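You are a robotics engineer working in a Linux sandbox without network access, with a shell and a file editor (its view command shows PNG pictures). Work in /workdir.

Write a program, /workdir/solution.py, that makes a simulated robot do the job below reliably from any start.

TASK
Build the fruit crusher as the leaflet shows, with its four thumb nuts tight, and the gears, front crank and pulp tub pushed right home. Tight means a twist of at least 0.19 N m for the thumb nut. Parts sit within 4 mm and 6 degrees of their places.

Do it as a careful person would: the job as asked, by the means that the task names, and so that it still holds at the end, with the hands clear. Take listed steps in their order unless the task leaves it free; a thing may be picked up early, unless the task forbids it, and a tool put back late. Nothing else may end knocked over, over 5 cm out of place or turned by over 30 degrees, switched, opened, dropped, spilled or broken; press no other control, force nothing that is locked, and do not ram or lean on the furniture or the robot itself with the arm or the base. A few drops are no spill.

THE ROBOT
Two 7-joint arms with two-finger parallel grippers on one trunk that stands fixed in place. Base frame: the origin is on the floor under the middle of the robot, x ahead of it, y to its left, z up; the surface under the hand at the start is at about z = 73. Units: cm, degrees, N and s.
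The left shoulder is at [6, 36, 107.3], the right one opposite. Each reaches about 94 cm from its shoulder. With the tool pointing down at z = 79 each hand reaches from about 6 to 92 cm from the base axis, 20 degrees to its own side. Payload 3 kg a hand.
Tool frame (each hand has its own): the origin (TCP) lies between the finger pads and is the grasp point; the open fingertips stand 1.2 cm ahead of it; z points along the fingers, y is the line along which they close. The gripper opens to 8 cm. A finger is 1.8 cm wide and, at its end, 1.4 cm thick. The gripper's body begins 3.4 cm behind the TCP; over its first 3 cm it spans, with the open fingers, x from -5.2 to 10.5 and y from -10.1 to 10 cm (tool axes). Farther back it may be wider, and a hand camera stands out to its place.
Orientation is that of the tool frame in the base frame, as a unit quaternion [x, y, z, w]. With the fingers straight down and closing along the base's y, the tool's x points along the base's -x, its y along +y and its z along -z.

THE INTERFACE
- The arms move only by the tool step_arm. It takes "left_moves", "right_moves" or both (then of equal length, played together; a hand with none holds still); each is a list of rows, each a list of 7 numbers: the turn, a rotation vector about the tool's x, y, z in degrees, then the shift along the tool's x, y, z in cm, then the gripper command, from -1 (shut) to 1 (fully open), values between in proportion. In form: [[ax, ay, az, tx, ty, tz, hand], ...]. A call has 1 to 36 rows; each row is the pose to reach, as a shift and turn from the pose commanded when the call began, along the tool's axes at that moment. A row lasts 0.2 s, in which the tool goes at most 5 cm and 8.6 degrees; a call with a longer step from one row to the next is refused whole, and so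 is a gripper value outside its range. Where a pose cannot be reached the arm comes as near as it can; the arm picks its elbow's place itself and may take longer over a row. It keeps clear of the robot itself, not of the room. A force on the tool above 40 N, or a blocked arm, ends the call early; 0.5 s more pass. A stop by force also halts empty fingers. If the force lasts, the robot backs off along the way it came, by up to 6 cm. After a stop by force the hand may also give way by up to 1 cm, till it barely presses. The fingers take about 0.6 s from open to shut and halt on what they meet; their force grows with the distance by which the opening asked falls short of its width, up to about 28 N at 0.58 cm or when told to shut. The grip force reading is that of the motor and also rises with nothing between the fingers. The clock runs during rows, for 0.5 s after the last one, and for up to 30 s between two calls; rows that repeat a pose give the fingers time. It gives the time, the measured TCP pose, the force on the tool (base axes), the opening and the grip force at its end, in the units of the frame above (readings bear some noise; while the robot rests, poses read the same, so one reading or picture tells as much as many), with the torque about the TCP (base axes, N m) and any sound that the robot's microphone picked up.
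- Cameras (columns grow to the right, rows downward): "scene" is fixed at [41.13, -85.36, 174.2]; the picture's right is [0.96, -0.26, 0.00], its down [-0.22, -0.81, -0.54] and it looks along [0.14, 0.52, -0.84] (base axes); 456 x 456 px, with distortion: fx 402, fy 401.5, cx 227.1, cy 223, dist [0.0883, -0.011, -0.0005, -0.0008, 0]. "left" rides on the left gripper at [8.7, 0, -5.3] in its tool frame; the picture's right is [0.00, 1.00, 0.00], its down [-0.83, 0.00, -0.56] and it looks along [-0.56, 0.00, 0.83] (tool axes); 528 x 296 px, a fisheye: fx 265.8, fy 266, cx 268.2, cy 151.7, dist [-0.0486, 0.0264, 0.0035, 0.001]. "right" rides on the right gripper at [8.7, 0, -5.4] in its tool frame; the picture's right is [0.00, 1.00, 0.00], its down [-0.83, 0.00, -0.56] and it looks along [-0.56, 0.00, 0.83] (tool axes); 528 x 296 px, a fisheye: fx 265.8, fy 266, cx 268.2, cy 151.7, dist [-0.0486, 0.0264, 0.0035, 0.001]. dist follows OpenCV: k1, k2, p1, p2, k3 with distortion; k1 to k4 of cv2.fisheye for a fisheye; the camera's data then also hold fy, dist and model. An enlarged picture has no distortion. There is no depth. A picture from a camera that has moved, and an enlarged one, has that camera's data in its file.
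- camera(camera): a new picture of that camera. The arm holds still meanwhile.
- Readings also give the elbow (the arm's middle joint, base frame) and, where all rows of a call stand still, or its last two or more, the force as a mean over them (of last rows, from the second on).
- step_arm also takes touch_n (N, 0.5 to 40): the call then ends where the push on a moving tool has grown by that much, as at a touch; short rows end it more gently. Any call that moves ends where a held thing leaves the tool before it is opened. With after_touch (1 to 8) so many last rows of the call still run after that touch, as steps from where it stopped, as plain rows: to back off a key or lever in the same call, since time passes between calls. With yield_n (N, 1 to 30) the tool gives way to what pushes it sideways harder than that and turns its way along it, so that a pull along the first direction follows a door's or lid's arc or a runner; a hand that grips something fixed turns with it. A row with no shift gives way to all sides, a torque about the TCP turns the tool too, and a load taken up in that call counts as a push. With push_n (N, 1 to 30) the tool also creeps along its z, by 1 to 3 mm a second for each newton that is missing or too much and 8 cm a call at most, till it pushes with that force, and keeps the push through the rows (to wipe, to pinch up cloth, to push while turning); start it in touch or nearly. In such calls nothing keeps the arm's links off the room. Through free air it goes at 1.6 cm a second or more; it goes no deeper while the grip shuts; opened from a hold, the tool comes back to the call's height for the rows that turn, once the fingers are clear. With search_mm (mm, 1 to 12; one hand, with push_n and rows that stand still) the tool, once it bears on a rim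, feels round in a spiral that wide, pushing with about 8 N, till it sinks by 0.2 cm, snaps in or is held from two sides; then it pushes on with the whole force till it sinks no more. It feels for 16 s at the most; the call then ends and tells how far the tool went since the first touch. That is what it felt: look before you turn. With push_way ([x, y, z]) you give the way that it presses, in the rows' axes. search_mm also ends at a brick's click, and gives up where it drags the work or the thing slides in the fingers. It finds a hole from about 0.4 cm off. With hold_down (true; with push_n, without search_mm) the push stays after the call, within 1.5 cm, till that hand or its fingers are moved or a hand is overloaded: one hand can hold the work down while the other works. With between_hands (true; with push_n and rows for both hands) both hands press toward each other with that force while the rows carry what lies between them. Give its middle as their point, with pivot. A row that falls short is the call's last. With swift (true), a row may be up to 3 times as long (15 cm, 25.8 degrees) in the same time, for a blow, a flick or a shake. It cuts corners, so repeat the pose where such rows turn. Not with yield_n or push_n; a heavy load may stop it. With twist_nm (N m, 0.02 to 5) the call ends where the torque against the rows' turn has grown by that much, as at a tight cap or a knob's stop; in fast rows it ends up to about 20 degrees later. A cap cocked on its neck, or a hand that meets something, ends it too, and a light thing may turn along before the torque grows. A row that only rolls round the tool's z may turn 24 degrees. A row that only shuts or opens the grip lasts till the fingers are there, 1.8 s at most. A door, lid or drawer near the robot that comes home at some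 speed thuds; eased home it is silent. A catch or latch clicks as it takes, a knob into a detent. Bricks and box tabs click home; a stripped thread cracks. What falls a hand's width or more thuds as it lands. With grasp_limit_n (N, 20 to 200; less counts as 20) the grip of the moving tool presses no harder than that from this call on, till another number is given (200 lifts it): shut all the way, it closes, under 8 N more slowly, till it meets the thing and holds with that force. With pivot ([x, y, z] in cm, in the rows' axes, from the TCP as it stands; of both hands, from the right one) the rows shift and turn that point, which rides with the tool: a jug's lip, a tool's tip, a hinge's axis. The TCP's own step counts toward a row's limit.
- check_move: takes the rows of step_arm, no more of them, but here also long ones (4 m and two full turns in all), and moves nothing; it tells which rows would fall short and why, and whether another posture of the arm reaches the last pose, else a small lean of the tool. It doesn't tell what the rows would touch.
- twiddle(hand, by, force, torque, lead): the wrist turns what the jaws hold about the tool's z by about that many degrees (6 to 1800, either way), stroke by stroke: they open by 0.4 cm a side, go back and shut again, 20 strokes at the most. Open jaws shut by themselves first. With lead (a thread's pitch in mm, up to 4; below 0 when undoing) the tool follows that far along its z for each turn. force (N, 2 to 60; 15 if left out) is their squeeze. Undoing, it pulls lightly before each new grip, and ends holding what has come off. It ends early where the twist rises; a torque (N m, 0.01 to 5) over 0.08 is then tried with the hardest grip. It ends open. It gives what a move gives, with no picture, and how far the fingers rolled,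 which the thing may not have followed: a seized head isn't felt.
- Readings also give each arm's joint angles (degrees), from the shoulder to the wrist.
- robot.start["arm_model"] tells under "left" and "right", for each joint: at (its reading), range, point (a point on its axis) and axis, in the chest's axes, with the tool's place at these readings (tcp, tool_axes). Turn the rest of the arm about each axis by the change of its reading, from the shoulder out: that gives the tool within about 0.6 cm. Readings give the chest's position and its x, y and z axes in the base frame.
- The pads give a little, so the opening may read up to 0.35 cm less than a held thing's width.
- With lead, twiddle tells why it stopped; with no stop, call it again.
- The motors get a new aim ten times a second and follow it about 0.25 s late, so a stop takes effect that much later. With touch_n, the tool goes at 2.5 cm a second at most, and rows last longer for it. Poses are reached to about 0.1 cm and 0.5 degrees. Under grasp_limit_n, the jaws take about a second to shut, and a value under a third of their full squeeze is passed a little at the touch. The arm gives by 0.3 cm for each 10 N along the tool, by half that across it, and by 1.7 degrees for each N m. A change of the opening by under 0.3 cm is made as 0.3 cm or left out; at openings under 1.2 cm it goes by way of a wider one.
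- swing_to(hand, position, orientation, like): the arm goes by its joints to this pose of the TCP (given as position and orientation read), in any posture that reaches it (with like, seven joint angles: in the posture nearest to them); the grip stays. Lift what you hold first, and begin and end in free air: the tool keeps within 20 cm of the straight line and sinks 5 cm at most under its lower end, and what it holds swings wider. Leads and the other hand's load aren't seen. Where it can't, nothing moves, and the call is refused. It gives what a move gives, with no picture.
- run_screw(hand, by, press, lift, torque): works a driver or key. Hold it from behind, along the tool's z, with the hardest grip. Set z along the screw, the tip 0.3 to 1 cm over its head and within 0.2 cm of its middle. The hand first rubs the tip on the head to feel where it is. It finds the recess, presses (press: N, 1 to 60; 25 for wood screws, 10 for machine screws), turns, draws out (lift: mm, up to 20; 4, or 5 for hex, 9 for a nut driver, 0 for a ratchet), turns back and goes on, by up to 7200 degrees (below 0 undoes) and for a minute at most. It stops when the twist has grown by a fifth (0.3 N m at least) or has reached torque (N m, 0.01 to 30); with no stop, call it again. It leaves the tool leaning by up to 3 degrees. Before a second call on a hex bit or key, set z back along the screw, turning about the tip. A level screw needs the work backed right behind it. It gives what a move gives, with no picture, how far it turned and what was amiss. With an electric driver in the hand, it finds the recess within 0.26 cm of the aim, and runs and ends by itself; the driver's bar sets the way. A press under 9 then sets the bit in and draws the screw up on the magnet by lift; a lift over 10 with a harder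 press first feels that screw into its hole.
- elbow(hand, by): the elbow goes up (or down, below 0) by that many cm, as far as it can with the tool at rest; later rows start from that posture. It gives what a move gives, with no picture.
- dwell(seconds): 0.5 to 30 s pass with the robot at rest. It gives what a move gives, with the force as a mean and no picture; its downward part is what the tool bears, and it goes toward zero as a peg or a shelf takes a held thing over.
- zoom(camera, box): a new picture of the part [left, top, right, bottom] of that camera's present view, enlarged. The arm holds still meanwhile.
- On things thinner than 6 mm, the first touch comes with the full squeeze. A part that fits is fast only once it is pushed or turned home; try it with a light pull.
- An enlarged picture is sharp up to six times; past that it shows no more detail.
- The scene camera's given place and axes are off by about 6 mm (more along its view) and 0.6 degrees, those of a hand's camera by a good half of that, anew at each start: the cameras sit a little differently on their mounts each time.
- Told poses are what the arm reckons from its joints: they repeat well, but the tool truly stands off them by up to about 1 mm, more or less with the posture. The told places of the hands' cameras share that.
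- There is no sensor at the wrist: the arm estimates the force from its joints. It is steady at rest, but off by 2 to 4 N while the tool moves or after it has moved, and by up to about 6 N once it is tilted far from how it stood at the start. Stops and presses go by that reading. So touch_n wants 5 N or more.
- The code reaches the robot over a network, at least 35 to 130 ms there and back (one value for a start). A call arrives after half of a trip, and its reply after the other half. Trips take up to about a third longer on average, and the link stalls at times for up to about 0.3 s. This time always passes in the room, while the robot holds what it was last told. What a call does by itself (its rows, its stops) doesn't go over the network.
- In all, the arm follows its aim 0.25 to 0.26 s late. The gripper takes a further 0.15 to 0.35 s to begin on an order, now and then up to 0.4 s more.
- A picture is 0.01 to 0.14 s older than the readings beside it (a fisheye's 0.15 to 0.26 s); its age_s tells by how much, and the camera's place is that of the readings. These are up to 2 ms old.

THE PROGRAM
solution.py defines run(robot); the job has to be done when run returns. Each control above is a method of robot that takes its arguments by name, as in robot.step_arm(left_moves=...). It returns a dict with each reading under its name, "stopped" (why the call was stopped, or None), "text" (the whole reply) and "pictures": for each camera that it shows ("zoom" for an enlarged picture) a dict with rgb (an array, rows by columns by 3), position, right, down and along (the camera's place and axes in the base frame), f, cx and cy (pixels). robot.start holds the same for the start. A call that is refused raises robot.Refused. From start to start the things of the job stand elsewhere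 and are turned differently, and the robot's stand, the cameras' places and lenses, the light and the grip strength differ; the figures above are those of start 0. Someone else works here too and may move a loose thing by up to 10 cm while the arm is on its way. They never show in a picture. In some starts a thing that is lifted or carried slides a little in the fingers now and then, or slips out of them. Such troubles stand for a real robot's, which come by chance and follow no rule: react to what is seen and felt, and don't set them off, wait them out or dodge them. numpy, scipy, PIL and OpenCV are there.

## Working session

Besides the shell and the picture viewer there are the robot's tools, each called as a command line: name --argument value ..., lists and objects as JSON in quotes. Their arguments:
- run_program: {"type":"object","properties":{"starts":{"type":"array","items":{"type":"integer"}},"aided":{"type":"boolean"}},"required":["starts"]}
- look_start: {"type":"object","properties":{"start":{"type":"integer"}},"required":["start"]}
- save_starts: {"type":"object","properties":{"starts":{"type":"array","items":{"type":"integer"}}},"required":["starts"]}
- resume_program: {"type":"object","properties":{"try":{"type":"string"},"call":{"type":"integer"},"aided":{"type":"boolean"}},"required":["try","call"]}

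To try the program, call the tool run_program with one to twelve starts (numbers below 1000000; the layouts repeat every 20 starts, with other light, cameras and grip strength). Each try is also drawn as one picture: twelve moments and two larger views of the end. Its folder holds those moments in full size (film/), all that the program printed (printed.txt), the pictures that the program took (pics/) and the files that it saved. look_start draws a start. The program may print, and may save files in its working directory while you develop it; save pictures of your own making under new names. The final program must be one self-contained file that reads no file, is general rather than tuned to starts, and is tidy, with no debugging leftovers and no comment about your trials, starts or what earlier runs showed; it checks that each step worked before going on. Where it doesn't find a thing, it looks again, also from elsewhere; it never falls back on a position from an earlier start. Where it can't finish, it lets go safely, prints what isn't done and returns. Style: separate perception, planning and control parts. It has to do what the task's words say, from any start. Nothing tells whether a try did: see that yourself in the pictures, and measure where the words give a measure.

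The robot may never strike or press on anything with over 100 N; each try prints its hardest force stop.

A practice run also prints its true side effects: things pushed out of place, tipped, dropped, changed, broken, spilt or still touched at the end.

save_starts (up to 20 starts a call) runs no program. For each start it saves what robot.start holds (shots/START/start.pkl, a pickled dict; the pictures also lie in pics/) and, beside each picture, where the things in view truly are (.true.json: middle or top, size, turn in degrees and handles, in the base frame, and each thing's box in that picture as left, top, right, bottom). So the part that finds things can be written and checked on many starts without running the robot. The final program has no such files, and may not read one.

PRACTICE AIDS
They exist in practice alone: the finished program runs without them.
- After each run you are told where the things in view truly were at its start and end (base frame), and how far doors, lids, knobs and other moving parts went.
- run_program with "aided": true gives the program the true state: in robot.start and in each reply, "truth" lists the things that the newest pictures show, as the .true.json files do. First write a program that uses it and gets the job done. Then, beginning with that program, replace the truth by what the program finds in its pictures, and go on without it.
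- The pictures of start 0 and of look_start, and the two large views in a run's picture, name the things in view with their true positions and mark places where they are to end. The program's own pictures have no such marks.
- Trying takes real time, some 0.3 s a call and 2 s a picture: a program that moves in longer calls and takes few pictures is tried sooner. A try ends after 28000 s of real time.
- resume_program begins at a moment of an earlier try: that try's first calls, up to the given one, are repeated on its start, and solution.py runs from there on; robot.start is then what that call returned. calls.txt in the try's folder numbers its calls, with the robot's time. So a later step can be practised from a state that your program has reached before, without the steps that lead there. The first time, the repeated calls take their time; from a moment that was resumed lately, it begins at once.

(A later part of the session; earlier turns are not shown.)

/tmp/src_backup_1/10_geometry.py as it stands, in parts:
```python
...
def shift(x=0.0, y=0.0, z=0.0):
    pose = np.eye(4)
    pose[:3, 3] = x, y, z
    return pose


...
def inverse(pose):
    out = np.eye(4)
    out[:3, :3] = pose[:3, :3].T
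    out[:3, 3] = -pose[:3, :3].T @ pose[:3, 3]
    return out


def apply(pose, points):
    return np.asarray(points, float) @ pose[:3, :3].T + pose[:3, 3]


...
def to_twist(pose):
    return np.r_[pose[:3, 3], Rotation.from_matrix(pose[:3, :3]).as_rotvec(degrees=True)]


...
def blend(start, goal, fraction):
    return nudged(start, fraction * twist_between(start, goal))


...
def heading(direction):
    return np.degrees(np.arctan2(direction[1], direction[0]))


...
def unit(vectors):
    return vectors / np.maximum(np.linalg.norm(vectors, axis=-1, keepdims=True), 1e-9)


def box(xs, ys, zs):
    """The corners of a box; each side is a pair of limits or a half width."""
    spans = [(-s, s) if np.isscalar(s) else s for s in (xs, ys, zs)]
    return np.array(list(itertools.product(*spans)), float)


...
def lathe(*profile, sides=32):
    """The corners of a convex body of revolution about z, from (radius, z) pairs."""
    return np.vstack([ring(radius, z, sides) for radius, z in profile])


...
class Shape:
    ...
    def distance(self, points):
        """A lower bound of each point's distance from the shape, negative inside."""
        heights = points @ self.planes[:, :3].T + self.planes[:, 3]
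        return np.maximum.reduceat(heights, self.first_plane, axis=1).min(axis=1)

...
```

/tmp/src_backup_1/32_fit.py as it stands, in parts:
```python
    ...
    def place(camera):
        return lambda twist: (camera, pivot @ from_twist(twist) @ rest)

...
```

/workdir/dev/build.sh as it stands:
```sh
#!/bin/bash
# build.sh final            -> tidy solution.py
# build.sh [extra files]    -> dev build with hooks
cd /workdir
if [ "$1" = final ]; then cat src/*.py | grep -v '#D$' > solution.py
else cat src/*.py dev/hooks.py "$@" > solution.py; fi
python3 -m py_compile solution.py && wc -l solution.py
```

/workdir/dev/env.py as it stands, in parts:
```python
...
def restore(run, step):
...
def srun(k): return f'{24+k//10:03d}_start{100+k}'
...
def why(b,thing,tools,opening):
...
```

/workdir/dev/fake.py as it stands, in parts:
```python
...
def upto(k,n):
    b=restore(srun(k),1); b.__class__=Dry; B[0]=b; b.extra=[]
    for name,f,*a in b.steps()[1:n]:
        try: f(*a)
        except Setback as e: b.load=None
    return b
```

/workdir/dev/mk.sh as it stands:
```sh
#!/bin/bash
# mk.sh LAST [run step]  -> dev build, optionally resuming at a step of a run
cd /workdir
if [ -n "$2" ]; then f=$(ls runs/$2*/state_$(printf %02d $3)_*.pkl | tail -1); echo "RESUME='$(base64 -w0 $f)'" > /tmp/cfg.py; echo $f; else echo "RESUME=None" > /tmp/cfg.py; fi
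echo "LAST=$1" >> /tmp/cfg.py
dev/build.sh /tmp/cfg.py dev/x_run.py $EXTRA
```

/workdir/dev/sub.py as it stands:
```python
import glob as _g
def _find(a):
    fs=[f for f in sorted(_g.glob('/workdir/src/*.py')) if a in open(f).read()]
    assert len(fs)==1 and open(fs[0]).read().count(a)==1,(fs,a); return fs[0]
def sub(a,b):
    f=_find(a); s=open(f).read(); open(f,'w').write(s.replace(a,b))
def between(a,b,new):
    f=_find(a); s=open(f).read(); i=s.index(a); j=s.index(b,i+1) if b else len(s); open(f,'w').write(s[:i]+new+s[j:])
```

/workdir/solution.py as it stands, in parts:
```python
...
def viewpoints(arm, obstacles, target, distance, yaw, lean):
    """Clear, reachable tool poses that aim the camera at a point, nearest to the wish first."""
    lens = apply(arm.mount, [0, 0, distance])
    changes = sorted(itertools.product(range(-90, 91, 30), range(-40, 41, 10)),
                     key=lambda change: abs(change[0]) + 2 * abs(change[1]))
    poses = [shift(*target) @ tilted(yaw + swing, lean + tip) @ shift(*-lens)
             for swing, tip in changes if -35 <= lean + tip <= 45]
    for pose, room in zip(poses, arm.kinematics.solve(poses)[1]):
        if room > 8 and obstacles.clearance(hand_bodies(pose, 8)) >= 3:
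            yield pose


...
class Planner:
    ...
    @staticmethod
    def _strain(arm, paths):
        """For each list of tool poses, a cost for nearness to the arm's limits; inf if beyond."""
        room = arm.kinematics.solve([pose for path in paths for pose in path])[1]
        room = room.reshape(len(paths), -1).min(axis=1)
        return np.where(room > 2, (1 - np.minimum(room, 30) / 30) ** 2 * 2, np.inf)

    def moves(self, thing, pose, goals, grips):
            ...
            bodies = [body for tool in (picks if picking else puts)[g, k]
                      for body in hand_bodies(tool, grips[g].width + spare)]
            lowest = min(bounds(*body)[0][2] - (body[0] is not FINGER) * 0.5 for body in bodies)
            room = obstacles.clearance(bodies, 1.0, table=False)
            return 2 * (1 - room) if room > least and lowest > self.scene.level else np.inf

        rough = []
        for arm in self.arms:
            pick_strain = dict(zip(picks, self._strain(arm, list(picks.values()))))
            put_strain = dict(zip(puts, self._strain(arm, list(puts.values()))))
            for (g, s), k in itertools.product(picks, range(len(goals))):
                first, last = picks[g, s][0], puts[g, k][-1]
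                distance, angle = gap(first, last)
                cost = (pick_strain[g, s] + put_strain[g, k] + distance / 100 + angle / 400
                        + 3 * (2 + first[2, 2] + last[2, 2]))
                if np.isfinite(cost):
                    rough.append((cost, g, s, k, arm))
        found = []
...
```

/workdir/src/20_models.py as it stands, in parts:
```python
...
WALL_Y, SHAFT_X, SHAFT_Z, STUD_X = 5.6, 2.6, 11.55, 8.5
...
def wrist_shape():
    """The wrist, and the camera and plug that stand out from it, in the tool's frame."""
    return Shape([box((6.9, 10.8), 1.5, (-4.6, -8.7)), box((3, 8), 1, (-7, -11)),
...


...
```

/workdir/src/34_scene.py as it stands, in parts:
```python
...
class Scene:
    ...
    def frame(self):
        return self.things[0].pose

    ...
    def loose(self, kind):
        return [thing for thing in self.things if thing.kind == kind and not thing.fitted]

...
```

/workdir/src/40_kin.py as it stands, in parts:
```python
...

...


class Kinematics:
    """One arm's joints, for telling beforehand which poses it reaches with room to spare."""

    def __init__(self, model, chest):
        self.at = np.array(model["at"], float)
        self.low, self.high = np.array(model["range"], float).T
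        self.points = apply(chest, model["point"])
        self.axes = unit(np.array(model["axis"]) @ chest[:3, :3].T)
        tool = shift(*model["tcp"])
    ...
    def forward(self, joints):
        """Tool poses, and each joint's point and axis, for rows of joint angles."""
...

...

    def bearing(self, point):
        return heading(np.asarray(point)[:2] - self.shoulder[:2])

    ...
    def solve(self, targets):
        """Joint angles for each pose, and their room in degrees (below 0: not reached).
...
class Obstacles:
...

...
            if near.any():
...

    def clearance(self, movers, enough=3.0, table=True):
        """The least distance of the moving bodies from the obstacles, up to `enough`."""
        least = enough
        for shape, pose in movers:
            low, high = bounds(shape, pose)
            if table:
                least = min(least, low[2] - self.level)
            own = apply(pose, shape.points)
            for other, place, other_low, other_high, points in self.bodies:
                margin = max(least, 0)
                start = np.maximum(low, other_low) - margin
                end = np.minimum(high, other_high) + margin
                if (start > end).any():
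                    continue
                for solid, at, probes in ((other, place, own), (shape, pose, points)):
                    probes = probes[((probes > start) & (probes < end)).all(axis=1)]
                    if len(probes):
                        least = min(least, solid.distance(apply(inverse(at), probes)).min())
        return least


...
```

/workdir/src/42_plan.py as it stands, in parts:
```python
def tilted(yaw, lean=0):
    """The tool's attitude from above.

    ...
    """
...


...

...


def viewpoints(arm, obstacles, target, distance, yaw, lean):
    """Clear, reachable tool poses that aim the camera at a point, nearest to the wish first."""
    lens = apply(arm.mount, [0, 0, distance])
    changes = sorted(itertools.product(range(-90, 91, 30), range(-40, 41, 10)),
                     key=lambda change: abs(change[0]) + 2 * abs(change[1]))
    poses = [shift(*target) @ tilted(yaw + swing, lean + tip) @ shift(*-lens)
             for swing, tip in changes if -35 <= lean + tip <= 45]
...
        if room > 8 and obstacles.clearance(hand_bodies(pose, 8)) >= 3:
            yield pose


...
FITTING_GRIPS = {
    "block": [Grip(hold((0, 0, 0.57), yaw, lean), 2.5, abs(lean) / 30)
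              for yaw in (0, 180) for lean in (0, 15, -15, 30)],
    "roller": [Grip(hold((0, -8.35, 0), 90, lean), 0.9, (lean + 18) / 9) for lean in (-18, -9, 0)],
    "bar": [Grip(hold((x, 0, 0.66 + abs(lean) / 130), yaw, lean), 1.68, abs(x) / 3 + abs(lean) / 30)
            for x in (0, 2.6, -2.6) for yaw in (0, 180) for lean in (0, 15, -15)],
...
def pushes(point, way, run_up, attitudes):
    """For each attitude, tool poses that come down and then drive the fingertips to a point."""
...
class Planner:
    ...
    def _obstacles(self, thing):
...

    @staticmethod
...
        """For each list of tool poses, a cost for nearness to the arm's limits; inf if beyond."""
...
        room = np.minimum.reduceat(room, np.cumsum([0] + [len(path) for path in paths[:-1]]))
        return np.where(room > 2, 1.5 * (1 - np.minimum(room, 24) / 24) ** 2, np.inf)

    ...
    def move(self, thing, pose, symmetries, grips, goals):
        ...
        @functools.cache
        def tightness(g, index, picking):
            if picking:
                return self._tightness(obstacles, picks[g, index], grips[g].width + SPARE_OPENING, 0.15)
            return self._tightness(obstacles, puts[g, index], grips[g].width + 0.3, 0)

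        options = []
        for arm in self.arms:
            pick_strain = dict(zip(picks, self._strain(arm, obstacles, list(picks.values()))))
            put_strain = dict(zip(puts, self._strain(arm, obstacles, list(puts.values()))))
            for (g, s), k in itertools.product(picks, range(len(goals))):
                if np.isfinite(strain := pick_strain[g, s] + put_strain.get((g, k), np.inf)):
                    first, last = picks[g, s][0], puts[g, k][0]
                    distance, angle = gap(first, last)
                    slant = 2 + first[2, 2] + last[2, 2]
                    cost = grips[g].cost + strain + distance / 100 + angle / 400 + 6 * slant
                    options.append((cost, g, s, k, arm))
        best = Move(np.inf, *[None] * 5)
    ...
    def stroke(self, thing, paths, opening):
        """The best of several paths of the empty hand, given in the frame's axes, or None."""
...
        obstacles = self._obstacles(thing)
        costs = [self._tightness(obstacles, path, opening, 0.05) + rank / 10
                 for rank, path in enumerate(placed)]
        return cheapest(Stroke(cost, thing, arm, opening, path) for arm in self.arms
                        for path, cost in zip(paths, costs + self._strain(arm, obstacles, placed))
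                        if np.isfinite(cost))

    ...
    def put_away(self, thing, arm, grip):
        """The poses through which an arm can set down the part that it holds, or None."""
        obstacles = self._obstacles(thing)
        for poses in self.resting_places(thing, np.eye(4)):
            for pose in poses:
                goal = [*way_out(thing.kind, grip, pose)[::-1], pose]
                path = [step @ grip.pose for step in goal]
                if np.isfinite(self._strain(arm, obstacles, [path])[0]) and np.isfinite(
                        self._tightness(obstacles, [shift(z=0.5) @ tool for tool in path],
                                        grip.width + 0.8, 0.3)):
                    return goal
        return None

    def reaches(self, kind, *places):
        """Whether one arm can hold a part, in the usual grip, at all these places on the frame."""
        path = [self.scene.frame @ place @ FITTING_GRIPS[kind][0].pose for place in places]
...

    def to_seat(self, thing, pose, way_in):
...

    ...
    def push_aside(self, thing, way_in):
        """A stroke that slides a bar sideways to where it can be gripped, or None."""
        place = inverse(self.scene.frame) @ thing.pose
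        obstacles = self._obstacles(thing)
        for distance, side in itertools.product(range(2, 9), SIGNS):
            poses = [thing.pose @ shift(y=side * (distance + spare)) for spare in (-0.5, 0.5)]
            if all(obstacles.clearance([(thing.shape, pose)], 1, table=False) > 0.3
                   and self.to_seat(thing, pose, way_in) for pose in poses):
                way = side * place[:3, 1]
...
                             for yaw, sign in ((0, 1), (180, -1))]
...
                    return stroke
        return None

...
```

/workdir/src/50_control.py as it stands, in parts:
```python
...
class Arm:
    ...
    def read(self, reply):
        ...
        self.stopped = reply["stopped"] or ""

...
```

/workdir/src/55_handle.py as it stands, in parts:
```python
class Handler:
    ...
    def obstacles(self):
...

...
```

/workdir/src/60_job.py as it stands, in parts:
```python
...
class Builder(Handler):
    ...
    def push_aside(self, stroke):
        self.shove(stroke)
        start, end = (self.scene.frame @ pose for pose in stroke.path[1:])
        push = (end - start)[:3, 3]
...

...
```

View /workdir/view/w.png

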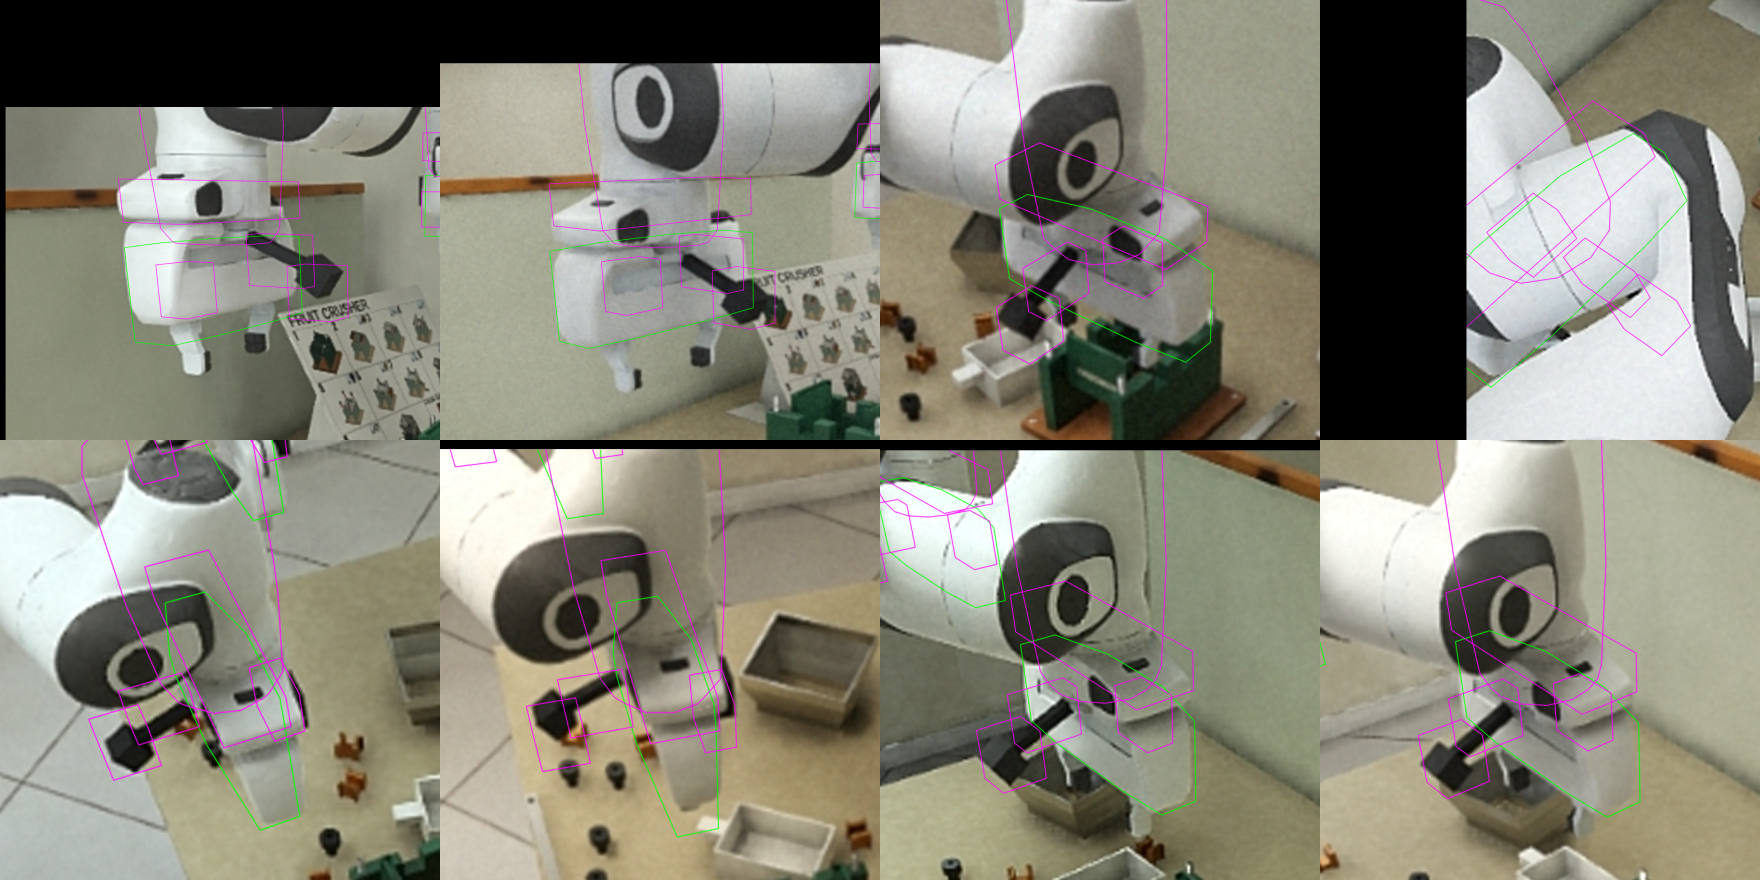

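```bash
cd /workdir && python3 - <<'EOF'
exec(open('/workdir/dev/sub.py').read())
sub('''                  box((-5.2, -2.5), 2.2, (-4.1, -8.4)),
                  lathe((4.6, -10.3), (8.8, -12), (8.8, -15), (5.5, -17), (5.5, -29), sides=12)],
                 step=0.8)''','''                  box((-5.2, -2.5), 2.2, (-4.1, -8.4)), box(4, 8.8, (-11.5, -15)),
                  lathe((4.2, -10.3), (4.8, -11.3), (5.5, -19), (5.5, -29), sides=12)], step=0.8)''')
sub('''    def bearing(self, point):''','''    def forearm(self, joints):
        """For rows of joint angles, the middles of balls of FOREARM_RADIUS that cover the forearm."""
        _, points, axes = self.forward(joints)
        back = unit(points[:, 3] - points[:, 5])
        return np.stack([points[:, 5] + along * back + aside * axes[:, 5]
                         for along in (0, 7, 14, 21) for aside in (-5, 0, 5)], axis=1)

    def bearing(self, point):''')
sub('''class Kinematics:''','''FOREARM_RADIUS = 5.5


class Kinematics:''')
sub('''    def clearance(self, movers, enough=3.0, table=True):''','''    def forearm_room(self, kinematics, joints):
        """For rows of joint angles, the forearm's distance from the obstacles."""
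        balls = kinematics.forearm(joints).reshape(-1, 3)
        least = np.full(len(balls), FOREARM_RADIUS + 10)
        for shape, pose, low, high, _ in self.bodies:
            to_bounds = np.linalg.norm(balls - np.clip(balls, low, high), axis=1)
            near = to_bounds < least
            if near.any():
                to_shape = np.maximum(shape.distance(apply(inverse(pose), balls[near])), to_bounds[near])
                least[near] = np.minimum(least[near], to_shape)
        return least.reshape(len(joints), -1).min(axis=1) - FOREARM_RADIUS

    def clearance(self, movers, enough=3.0, table=True):''')
sub('''    for pose, room in zip(poses, arm.kinematics.solve(poses)[1]):
        if room > 8 and obstacles''','''    for pose, room in zip(poses, leeway(arm, obstacles, poses)):
        if room > 8 and obstacles''')
sub('''def viewpoints(arm,''','''def leeway(arm, obstacles, poses):
    """For each tool pose, the joints' room in degrees; less if the forearm comes near a thing."""
    joints, room = arm.kinematics.solve(poses)
    return np.minimum(room, 6 * obstacles.forearm_room(arm.kinematics, joints))


def viewpoints(arm,''')
sub('''    def _strain(arm, paths):''','''    def _strain(arm, obstacles, paths):''')
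sub('''        room = arm.kinematics.solve([pose for path in paths for pose in path])[1]
''','''        room = leeway(arm, obstacles, [pose for path in paths for pose in path])
''')
sub('self._strain(arm, list(picks.values()))','self._strain(arm, obstacles, list(picks.values()))')
sub('self._strain(arm, list(puts.values()))','self._strain(arm, obstacles, list(puts.values()))')
sub('self._strain(arm, placed)','self._strain(arm, obstacles, placed)')
sub('''                if np.isfinite(self._strain(arm, [path])[0]) and''','''                if np.isfinite(self._strain(arm, obstacles, [path])[0]) and''')
sub('''        return any(np.isfinite(self._strain(arm, [path])[0]) for arm in self.arms)''','''        return any(arm.kinematics.solve(path)[1].min() > 2 for arm in self.arms)''')
sub('''        placed = [[self.scene.frame @ pose for pose in path] for path in paths]
''','''        placed = [[self.scene.frame @ blend(start, end, part) for start, end in zip(path, path[1:])
                   for part in (0, 0.33, 0.67, 1)] for path in paths]
''')
between('''                point = apply(place, [0, side * (distance - 1.2), 0]) - 0.2 * Z''','''                    return stroke''','''                attitudes = [tilted(heading(way) + yaw, sign * lean) for lean in (0, 4, 8, 15, 22, 30)
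                             for yaw, sign in ((0, 1), (180, -1))]
                points = apply(place, [(x, side * (distance - 1.2), 0) for x in (0, 2, -2)]) - 0.2 * Z
                paths = [path for point in points for path in pushes(point, way, distance + 0.4, attitudes)]
                if stroke := self.stroke(thing, paths, 7):
''')
sub('''        stroke.thing.pose = shift(*push - unit(push)) @ stroke.thing.pose''','''        stroke.thing.pose = shift(*push - 0.4 * unit(push)) @ stroke.thing.pose''')
EOF
python3 - <<'EOF'
exec(open('/workdir/dev/env.py').read())
b=restore(srun(8),1); k=b.left.kinematics; print(k.points.round(1)); print(k.tool[:3,3])
EOF
(python3 dev/fake.py 0 1 2 3 4 5 6 7 8 9 > /tmp/a.txt 2>&1 & python3 dev/fake.py 10 11 12 13 14 15 16 17 18 19 > /tmp/b.txt 2>&1; wait); cat /tmp/a.txt /tmp/b.txt | sed -E 's/([LR])-?[0-9]+\.[0-9]/\1/g'
```

```text
[[  6.   36.  107.3]
 [  6.   36.  107.3]
 [ -8.5  34.2 135.3]
 [ -1.3  35.1 139.1]
 [ 36.2  39.9 128.5]
 [ 36.2  39.9 128.5]
 [ 45.   41.  117.8]]
[ 44.95640441  40.99202872 107.84      ]
0 17s blo:R blo:R blo:R blo:L~,R rol:R rol:R bar:L bar:R nut:R nut:R nut:R nut:R gea:R,sR gea:R,sR cra:R,sR dow: hop:L tub:L,sL
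1 12s blo:R blo:L blo:R blo:R rol:R rol:R bar:R bar:R nut:R nut:L nut:R nut:R gea:R,sR gea:R,sR cra:R,sR dow: hop:L tub:L,sL
2 24s blo:R blo:R blo:L blo:L~,L rol:R rol:R bar:L bar:L~,L nut:R nut:R nut:L nut:L gea:R,sR gea:R,sR cra:L,sR dow: hop:L tub:L,sL
3 16s blo:L blo:R blo:L blo:L~,R rol:R rol:R bar:R bar:L nut:L nut:R nut:R nut:R gea:R,sR gea:R,sR cra:R,sR dow: hop:L tub:L,sL
4 18s blo:R blo:R blo:R blo:R~,R rol:R rol:R bar:R bar:R~,R nut:R nut:R nut:R nut:R gea:R,sR gea:R,sR cra:R,sR dow: hop:L tub:L,sL
5 21s blo:R blo:L blo:L blo:L~,R rol:R rol:R bar:R bar:L~,R nut:R nut:R nut:R nut:R gea:R,sR gea:R,sR cra:R,sR dow: hop:L tub:L,sL
6 12s blo:L blo:R blo:R blo:L rol:R rol:R bar:R bar:R nut:R nut:L nut:R nut:R gea:R,sR gea:R,sR cra:R,sR dow: hop:L tub:L,sL
7 15s blo:R blo:R blo:L blo:L~,R rol:R rol:R bar:L bar:R nut:L nut:R nut:R nut:R gea:R,sR gea:R,sR cra:L,sR dow: hop:L tub:L,sL
8 16s blo:L blo:R blo:L blo:R rol:R rol:R bar:R bar:R~,R nut:R nut:R nut:R nut:R gea:R,sR gea:R,sR cra:R,sR dow: hop:L tub:L,sL,[jump j1 61]
9 17s blo:L blo:R blo:L blo:R rol:R rol:R bar:R bar:R~,R nut:L nut:R nut:R nut:L gea:R,sR gea:R,sR cra:L,sR,FAIL(the crank is not right home) dow: hop:L tub:L,sL,[jump j1 61]
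10 18s blo:L blo:L blo:L,[unreach 9/19] blo:R rol:R rol:R bar:R bar:R~,R nut:R nut:R nut:R nut:L gea:R,sR gea:R,sR cra:R,sR dow: hop:L tub:L,sL,[jump j1 60]
11 27s blo:L blo:R blo:L~,R blo:R~,R rol:R rol:R bar:L bar:R~,R nut:R nut:R nut:L nut:L gea:R,sR gea:R,sR cra:R,sR dow: hop:L tub:L,sL
12 30s blo:R blo:L blo:R blo:L~,R rol:R rol:R bar:L bar:R~,R nut:R nut:R nut:R nut:R gea:R~,[unreach 1/11],[jump j3 67],[unreach 3/7],[jump j3 68],[unreach 1/15],R,sR gea:R,sR cra:L,sR dow: hop:L tub:L~,L,sL,[unreach 1/8],[jump j1 71]
13 13s blo:R blo:R blo:R blo:R~,R rol:R rol:R bar:R bar:R nut:R nut:R nut:R nut:R gea:R,sR gea:R,sR cra:R,sR dow: hop:R tub:L,sL
14 23s blo:R blo:R blo:L blo:L~,L rol:R rol:R bar:R bar:R~,L nut:L nut:R nut:L nut:R gea:R,sR gea:R,sR cra:L,sR dow: hop:L tub:L,sL
15 21s blo:L blo:R blo:R blo:L rol:R rol:R bar:R bar:R~,R nut:R nut:R nut:R nut:R gea:R,sR gea:R,sR cra:R,sR dow: hop:L tub:L~,L,sL
16 16s blo:L blo:R blo:L blo:L rol:R rol:R bar:R bar:L~,R nut:R nut:R nut:R nut:L gea:R,sR gea:R,sR cra:R,sR dow: hop:L tub:L,sL
17 19s blo:R blo:L,[unreach 1/11] blo:L~,R blo:R~,R rol:R rol:R bar:R bar:FAIL(no bar can be brought to its place) nut:R nut:L nut:R nut:R gea:R,sR gea:R,sR cra:R,sR dow: hop:L tub:L,sL
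18 23s blo:R blo:R blo:L blo:R~,R rol:R rol:R bar:L bar:L~,L nut:R nut:R nut:R nut:L gea:R,sR gea:R,sR cra:R~,R,sR dow: hop:R tub:L,sL
19 10s blo:R blo:R blo:R blo:R rol:R rol:R bar:R bar:R nut:R nut:R nut:R nut:R gea:R,sR gea:R,sR cra:R,sR dow: hop:L tub:L,sL
```

```bash
cd /workdir && cat > /tmp/w.py <<'EOF'
__name__='x'
exec(open('/workdir/dev/fake.py').read())
b=upto(17,8); t=b.scene.loose('bar')[0]; place=inverse(b.scene.frame)@t.pose; print(to_twist(place).round(1))
seat=shift(0,-WALL_Y,13); way_in=[b.scene.frame@shift(z=z)@seat for z in (4.5,1.4)]
side=1 if place[1,1]<0 else -1
for d in (2,2.5,3,3.5,4,4.5):
    p=t.pose@shift(y=side*d); m=b.planner.to_seat(t,p,way_in); T=p@FITTING_GRIPS['bar'][0].pose
    print(d,b.planner._obstacles(t).clearance([(t.shape,p)],1,False),m and (m.cost,to_twist(m.grip.pose).round(1)),why(b,t,[T,T@shift(z=-3),T@shift(z=-7.5)],2.9))
way=side*place[:3,1]; d=3
for lean in (0,4,8,15,22,30):
  for yaw,sg in ((0,1),(180,-1)):
    for x in (0,-2):
      P=[b.scene.frame@q for q in pushes(apply(place,[x,side*(d-1.2),0])-.2*Z,way,d+.4,[tilted(heading(way)+yaw,sg*lean)])[0]]
      print(lean,yaw,x,(inverse(b.scene.frame)@P[1])[:3,3].round(1),why(b,t,P,7)[15:],leeway(b.right,b.planner._obstacles(t),P).round())
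EOF
python3 /tmp/w.py | cut -c1-190
```

```text
[  4.8 -14.5   0.4   0.2  -0.1 179.7]
2 1 None l[-99 -99 -99] r[18 18 18] palm-frame:-0.1 palm-roller:-0.9 palm-block:-0.5
2.5 1 (np.float64(4.171459848151342), array([   2.6,   -0. ,    1. , -180. ,    0. ,    0. ])) l[-99 -99 -99] r[18 18 18] palm-roller:-0.8 palm-block:0.0
3 1 (np.float64(3.214188203410176), array([  2.6,   0. ,   1. ,   0. , 180. ,   0. ])) l[-99 -99 -99] r[17 17 17] palm-roller:-0.7
3.5 1 (np.float64(3.6973184490226854), array([  2.6,   0. ,   1. ,   0. , 180. ,   0. ])) l[-99 -99 -99] r[17 17 17] palm-roller:-0.6
4 1 (np.float64(4.262977271291803), array([  2.6,   0. ,   1. ,   0. , 180. ,   0. ])) l[-99 -99 -99] r[16 16 16] palm-roller:-0.4
4.5 1 None l[-99 -99 -99] r[16 16 16] palm-roller:-0.3
0 0 0 [  4.8 -12.    1.2] r[7 7 9] palm-roller:-1.0 wrist-frame:-0.8 wrist-roller:-1.4 wrist-block:-0.7 [7. 7. 9.]
0 0 -2 [  6.8 -12.    1.2] r[7 7 9] palm-roller:-1.0 wrist-frame:-1.4 wrist-roller:-0.2 [7. 7. 9.]
0 180 0 [  4.8 -12.    1.2] r[40 37 38] palm-roller:-1.0 wrist-roller:-0.6 wrist-block:-0.1 [37. 11. 11.]
0 180 -2 [  6.8 -12.    1.2] r[33 29 31] palm-roller:-1.0 wrist-roller:-0.2 [33. 11. 11.]
4 0 0 [  4.8 -12.1   1.3] r[11 11 14] palm-roller:-0.7 wrist-frame:-0.9 wrist-roller:-1.4 wrist-block:-0.9 [11. 11. 14.]
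4 0 -2 [  6.8 -12.1   1.3] r[10 11 13] palm-roller:-0.6 wrist-frame:-1.1 [10. 11. 13.]
4 180 0 [  4.8 -12.1   1.3] r[40 38 38] palm-roller:-0.7 wrist-roller:-0.5 [39. 13. 14.]
4 180 -2 [  6.8 -12.1   1.3] r[33 30 31] palm-roller:-0.6 [33. 13. 14.]
8 0 0 [  4.8 -12.1   1.3] r[15 16 18] palm-roller:-0.1 wrist-frame:-0.9 wrist-roller:-1.3 wrist-block:-0.9 [15. 15. 16.]
8 0 -2 [  6.8 -12.1   1.3] r[14 15 17] palm-roller:-0.1 wrist-frame:-1.4 [14. 15. 17.]
8 180 0 [  4.8 -12.1   1.3] r[40 38 38] palm-roller:-0.1 wrist-roller:-0.4 [40. 15. 16.]
8 180 -2 [  6.8 -12.1   1.3] r[34 30 31] palm-roller:-0.1 [34. 15. 17.]
15 0 0 [  4.8 -12.3   1.4] r[22 23 26] wrist-frame:-0.8 wrist-roller:-0.9 wrist-block:-0.9 [22. 18. 26.]
15 0 -2 [  6.8 -12.3   1.4] r[21 22 24] wrist-frame:-1.2 [21. 18. 24.]
15 180 0 [  4.8 -12.3   1.4] r[40 38 38] wrist-roller:-0.4 wrist-roller rack:-0.5 [40. 18. 27.]
15 180 -2 [  6.8 -12.3   1.4] r[34 30 31] wrist-roller rack:-0.6 [34. 18. 28.]
22 0 0 [  4.8 -12.4   1.5] r[29 31 33] wrist-frame:-0.8 wrist-roller:-0.1 wrist-block:-0.9 [29. 20. 33.]
22 0 -2 [  6.8 -12.4   1.5] r[27 28 30] wrist-frame:-0.8 [27. 21. 30.]
22 180 0 [  4.8 -12.4   1.5] r[40 37 37] wrist-roller:-0.3 wrist-roller rack:-1.2 [40. 20. 35.]
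22 180 -2 [  6.8 -12.4   1.5] r[34 30 30] wrist-roller rack:-1.4 [34. 21. 30.]
30 0 0 [  4.8 -12.6   1.5] r[36 36 36] wrist-frame:-0.9 wrist-roller:0.1 wrist-block:-0.9 wrist-roller rack:-0.0 [36. 35. 36.]
30 0 -2 [  6.8 -12.6   1.5] r[32 28 27] wrist-frame:-0.9 wrist-roller rack:-0.3 [32. 28. 27.]
30 180 0 [  4.8 -12.6   1.5] r[40 36 36] wrist-table:0.2 wrist-roller rack:-1.1 [40. 35. 36.]
30 180 -2 [  6.8 -12.6   1.5] r[32 28 27] wrist-table:0.2 wrist-roller rack:-1.2 [32. 28. 27.]
```

```bash
cd /workdir && python3 - <<'EOF'
exec(open('/workdir/dev/sub.py').read())
sub('''for lean in (0, 4, 8, 15, 22, 30)''','''for lean in (0, 4, 8, 14, 20)''')
sub('''(x, side * (distance - 1.2), 0)''','''(x, side * (distance - 0.87), 0)''')
EOF
python3 dev/fake.py 17 | cut -c1-200; dev/mk.sh 18
```

```text
17 19s blo:R0.3 blo:L-1.0,[unreach 1/11] blo:L2.7~,R-0.6 blo:R4.3~,R4.8 rol:R8.0 rol:R10.1 bar:R5.0 bar:FAIL(no bar can be brought to its place) nut:R1.3 nut:L-2.3 nut:R-1.4 nut:R-0.6 gea:R8.6,sR1.3 g
2174 solution.py
```

```bash
cd /workdir && sed -i 's/d-1.2/d-.87/; s/(0,4,8,15,22,30)/(4,8,11,14)/; s/for x in (0,-2)/for x in (-2,-3)/; s/      print(lean,yaw,x,/      P=[blend(s,e,f) for s,e in zip(P,P[1:]) for f in (0,.33,.67,1)]; print(lean,yaw,x,/; s/\[15:\]/.split("] ")[-1]/' /tmp/w.py && python3 /tmp/w.py | tail -16 | cut -c1-190
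```

```text
4 0 -2 [  6.8 -12.4   4.6] palm-roller:-0.6 wrist-frame:-1.4 [11. 11. 11. 11. 11. 12. 13. 14.]
4 0 -3 [  7.8 -12.4   4.6] palm-roller:-0.4 wrist-frame:-1.3 [11. 11. 11. 11. 11. 12. 13. 13.]
4 180 -2 [  6.8 -12.4   4.6] palm-roller:-0.6 [33. 31. 23. 13. 13. 13. 13. 14.]
4 180 -3 [  7.8 -12.4   4.6] palm-roller:-0.4 [28. 27. 23. 13. 13. 13. 13. 14.]
8 0 -2 [  6.8 -12.5   4.7] wrist-frame:-1.4 palm-roller:0.0 [15. 15. 15. 15. 15. 15. 15. 18.]
8 0 -3 [  7.8 -12.5   4.7] wrist-frame:-1.4 palm-roller:0.2 [14. 14. 14. 15. 15. 15. 15. 17.]
8 180 -2 [  6.8 -12.5   4.7] palm-roller:0.0 [34. 33. 25. 15. 15. 15. 15. 19.]
8 180 -3 [  7.8 -12.5   4.7] palm-roller:0.2 [29. 28. 25. 15. 15. 15. 15. 19.]
11 0 -2 [  6.8 -12.5   4.7] wrist-frame:-1.4 [17. 18. 18. 16. 16. 17. 17. 21.]
11 0 -3 [  7.8 -12.5   4.7] wrist-frame:-1.4 [17. 17. 17. 16. 16. 17. 18. 20.]
11 180 -2 [  6.8 -12.5   4.7] wrist-roller rack:-0.0 [34. 33. 26. 16. 16. 17. 17. 23.]
11 180 -3 [  7.8 -12.5   4.7] wrist-roller rack:-0.0 [29. 28. 26. 16. 16. 17. 18. 24.]
14 0 -2 [  6.8 -12.6   4.7] wrist-frame:-1.1 [20. 21. 21. 18. 18. 18. 22. 24.]
14 0 -3 [  7.8 -12.6   4.7] wrist-frame:-1.2 [20. 20. 20. 17. 17. 18. 22. 23.]
14 180 -2 [  6.8 -12.6   4.7] wrist-roller rack:-0.5 [34. 33. 27. 18. 18. 18. 22. 28.]
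14 180 -3 [  7.8 -12.6   4.7] wrist-roller rack:-0.5 [29. 28. 27. 17. 17. 18. 23. 26.]
```

```bash
cd /workdir && python3 - <<'EOF'
exec(open('/workdir/dev/sub.py').read())
sub('''for lean in (0, 4, 8, 14, 20)''','''for lean in (0, 5, 9, 14, 20)''')
sub('''for x in (0, 2, -2)]) - 0.2 * Z''','''for x in (0, 3, -3)]) - 0.2 * Z''')
sub('''self.stroke(thing, paths, 7)''','''self.stroke(thing, paths, 8)''')
EOF
python3 dev/fake.py 17 | cut -c1-200; dev/mk.sh 18
```

```text
17 19s blo:R0.3 blo:L-1.0,[unreach 1/11] blo:L2.7~,R-0.6 blo:R4.3~,R4.8 rol:R8.0 rol:R10.1 bar:R5.0 bar:R4.1>,sR4.1,R7.3 nut:R1.3 nut:L-2.3 nut:R-1.4 nut:R-0.6 gea:R8.6,sR1.3 gea:R9.3,sR1.7 cra:R6.1,s
2174 solution.py
```

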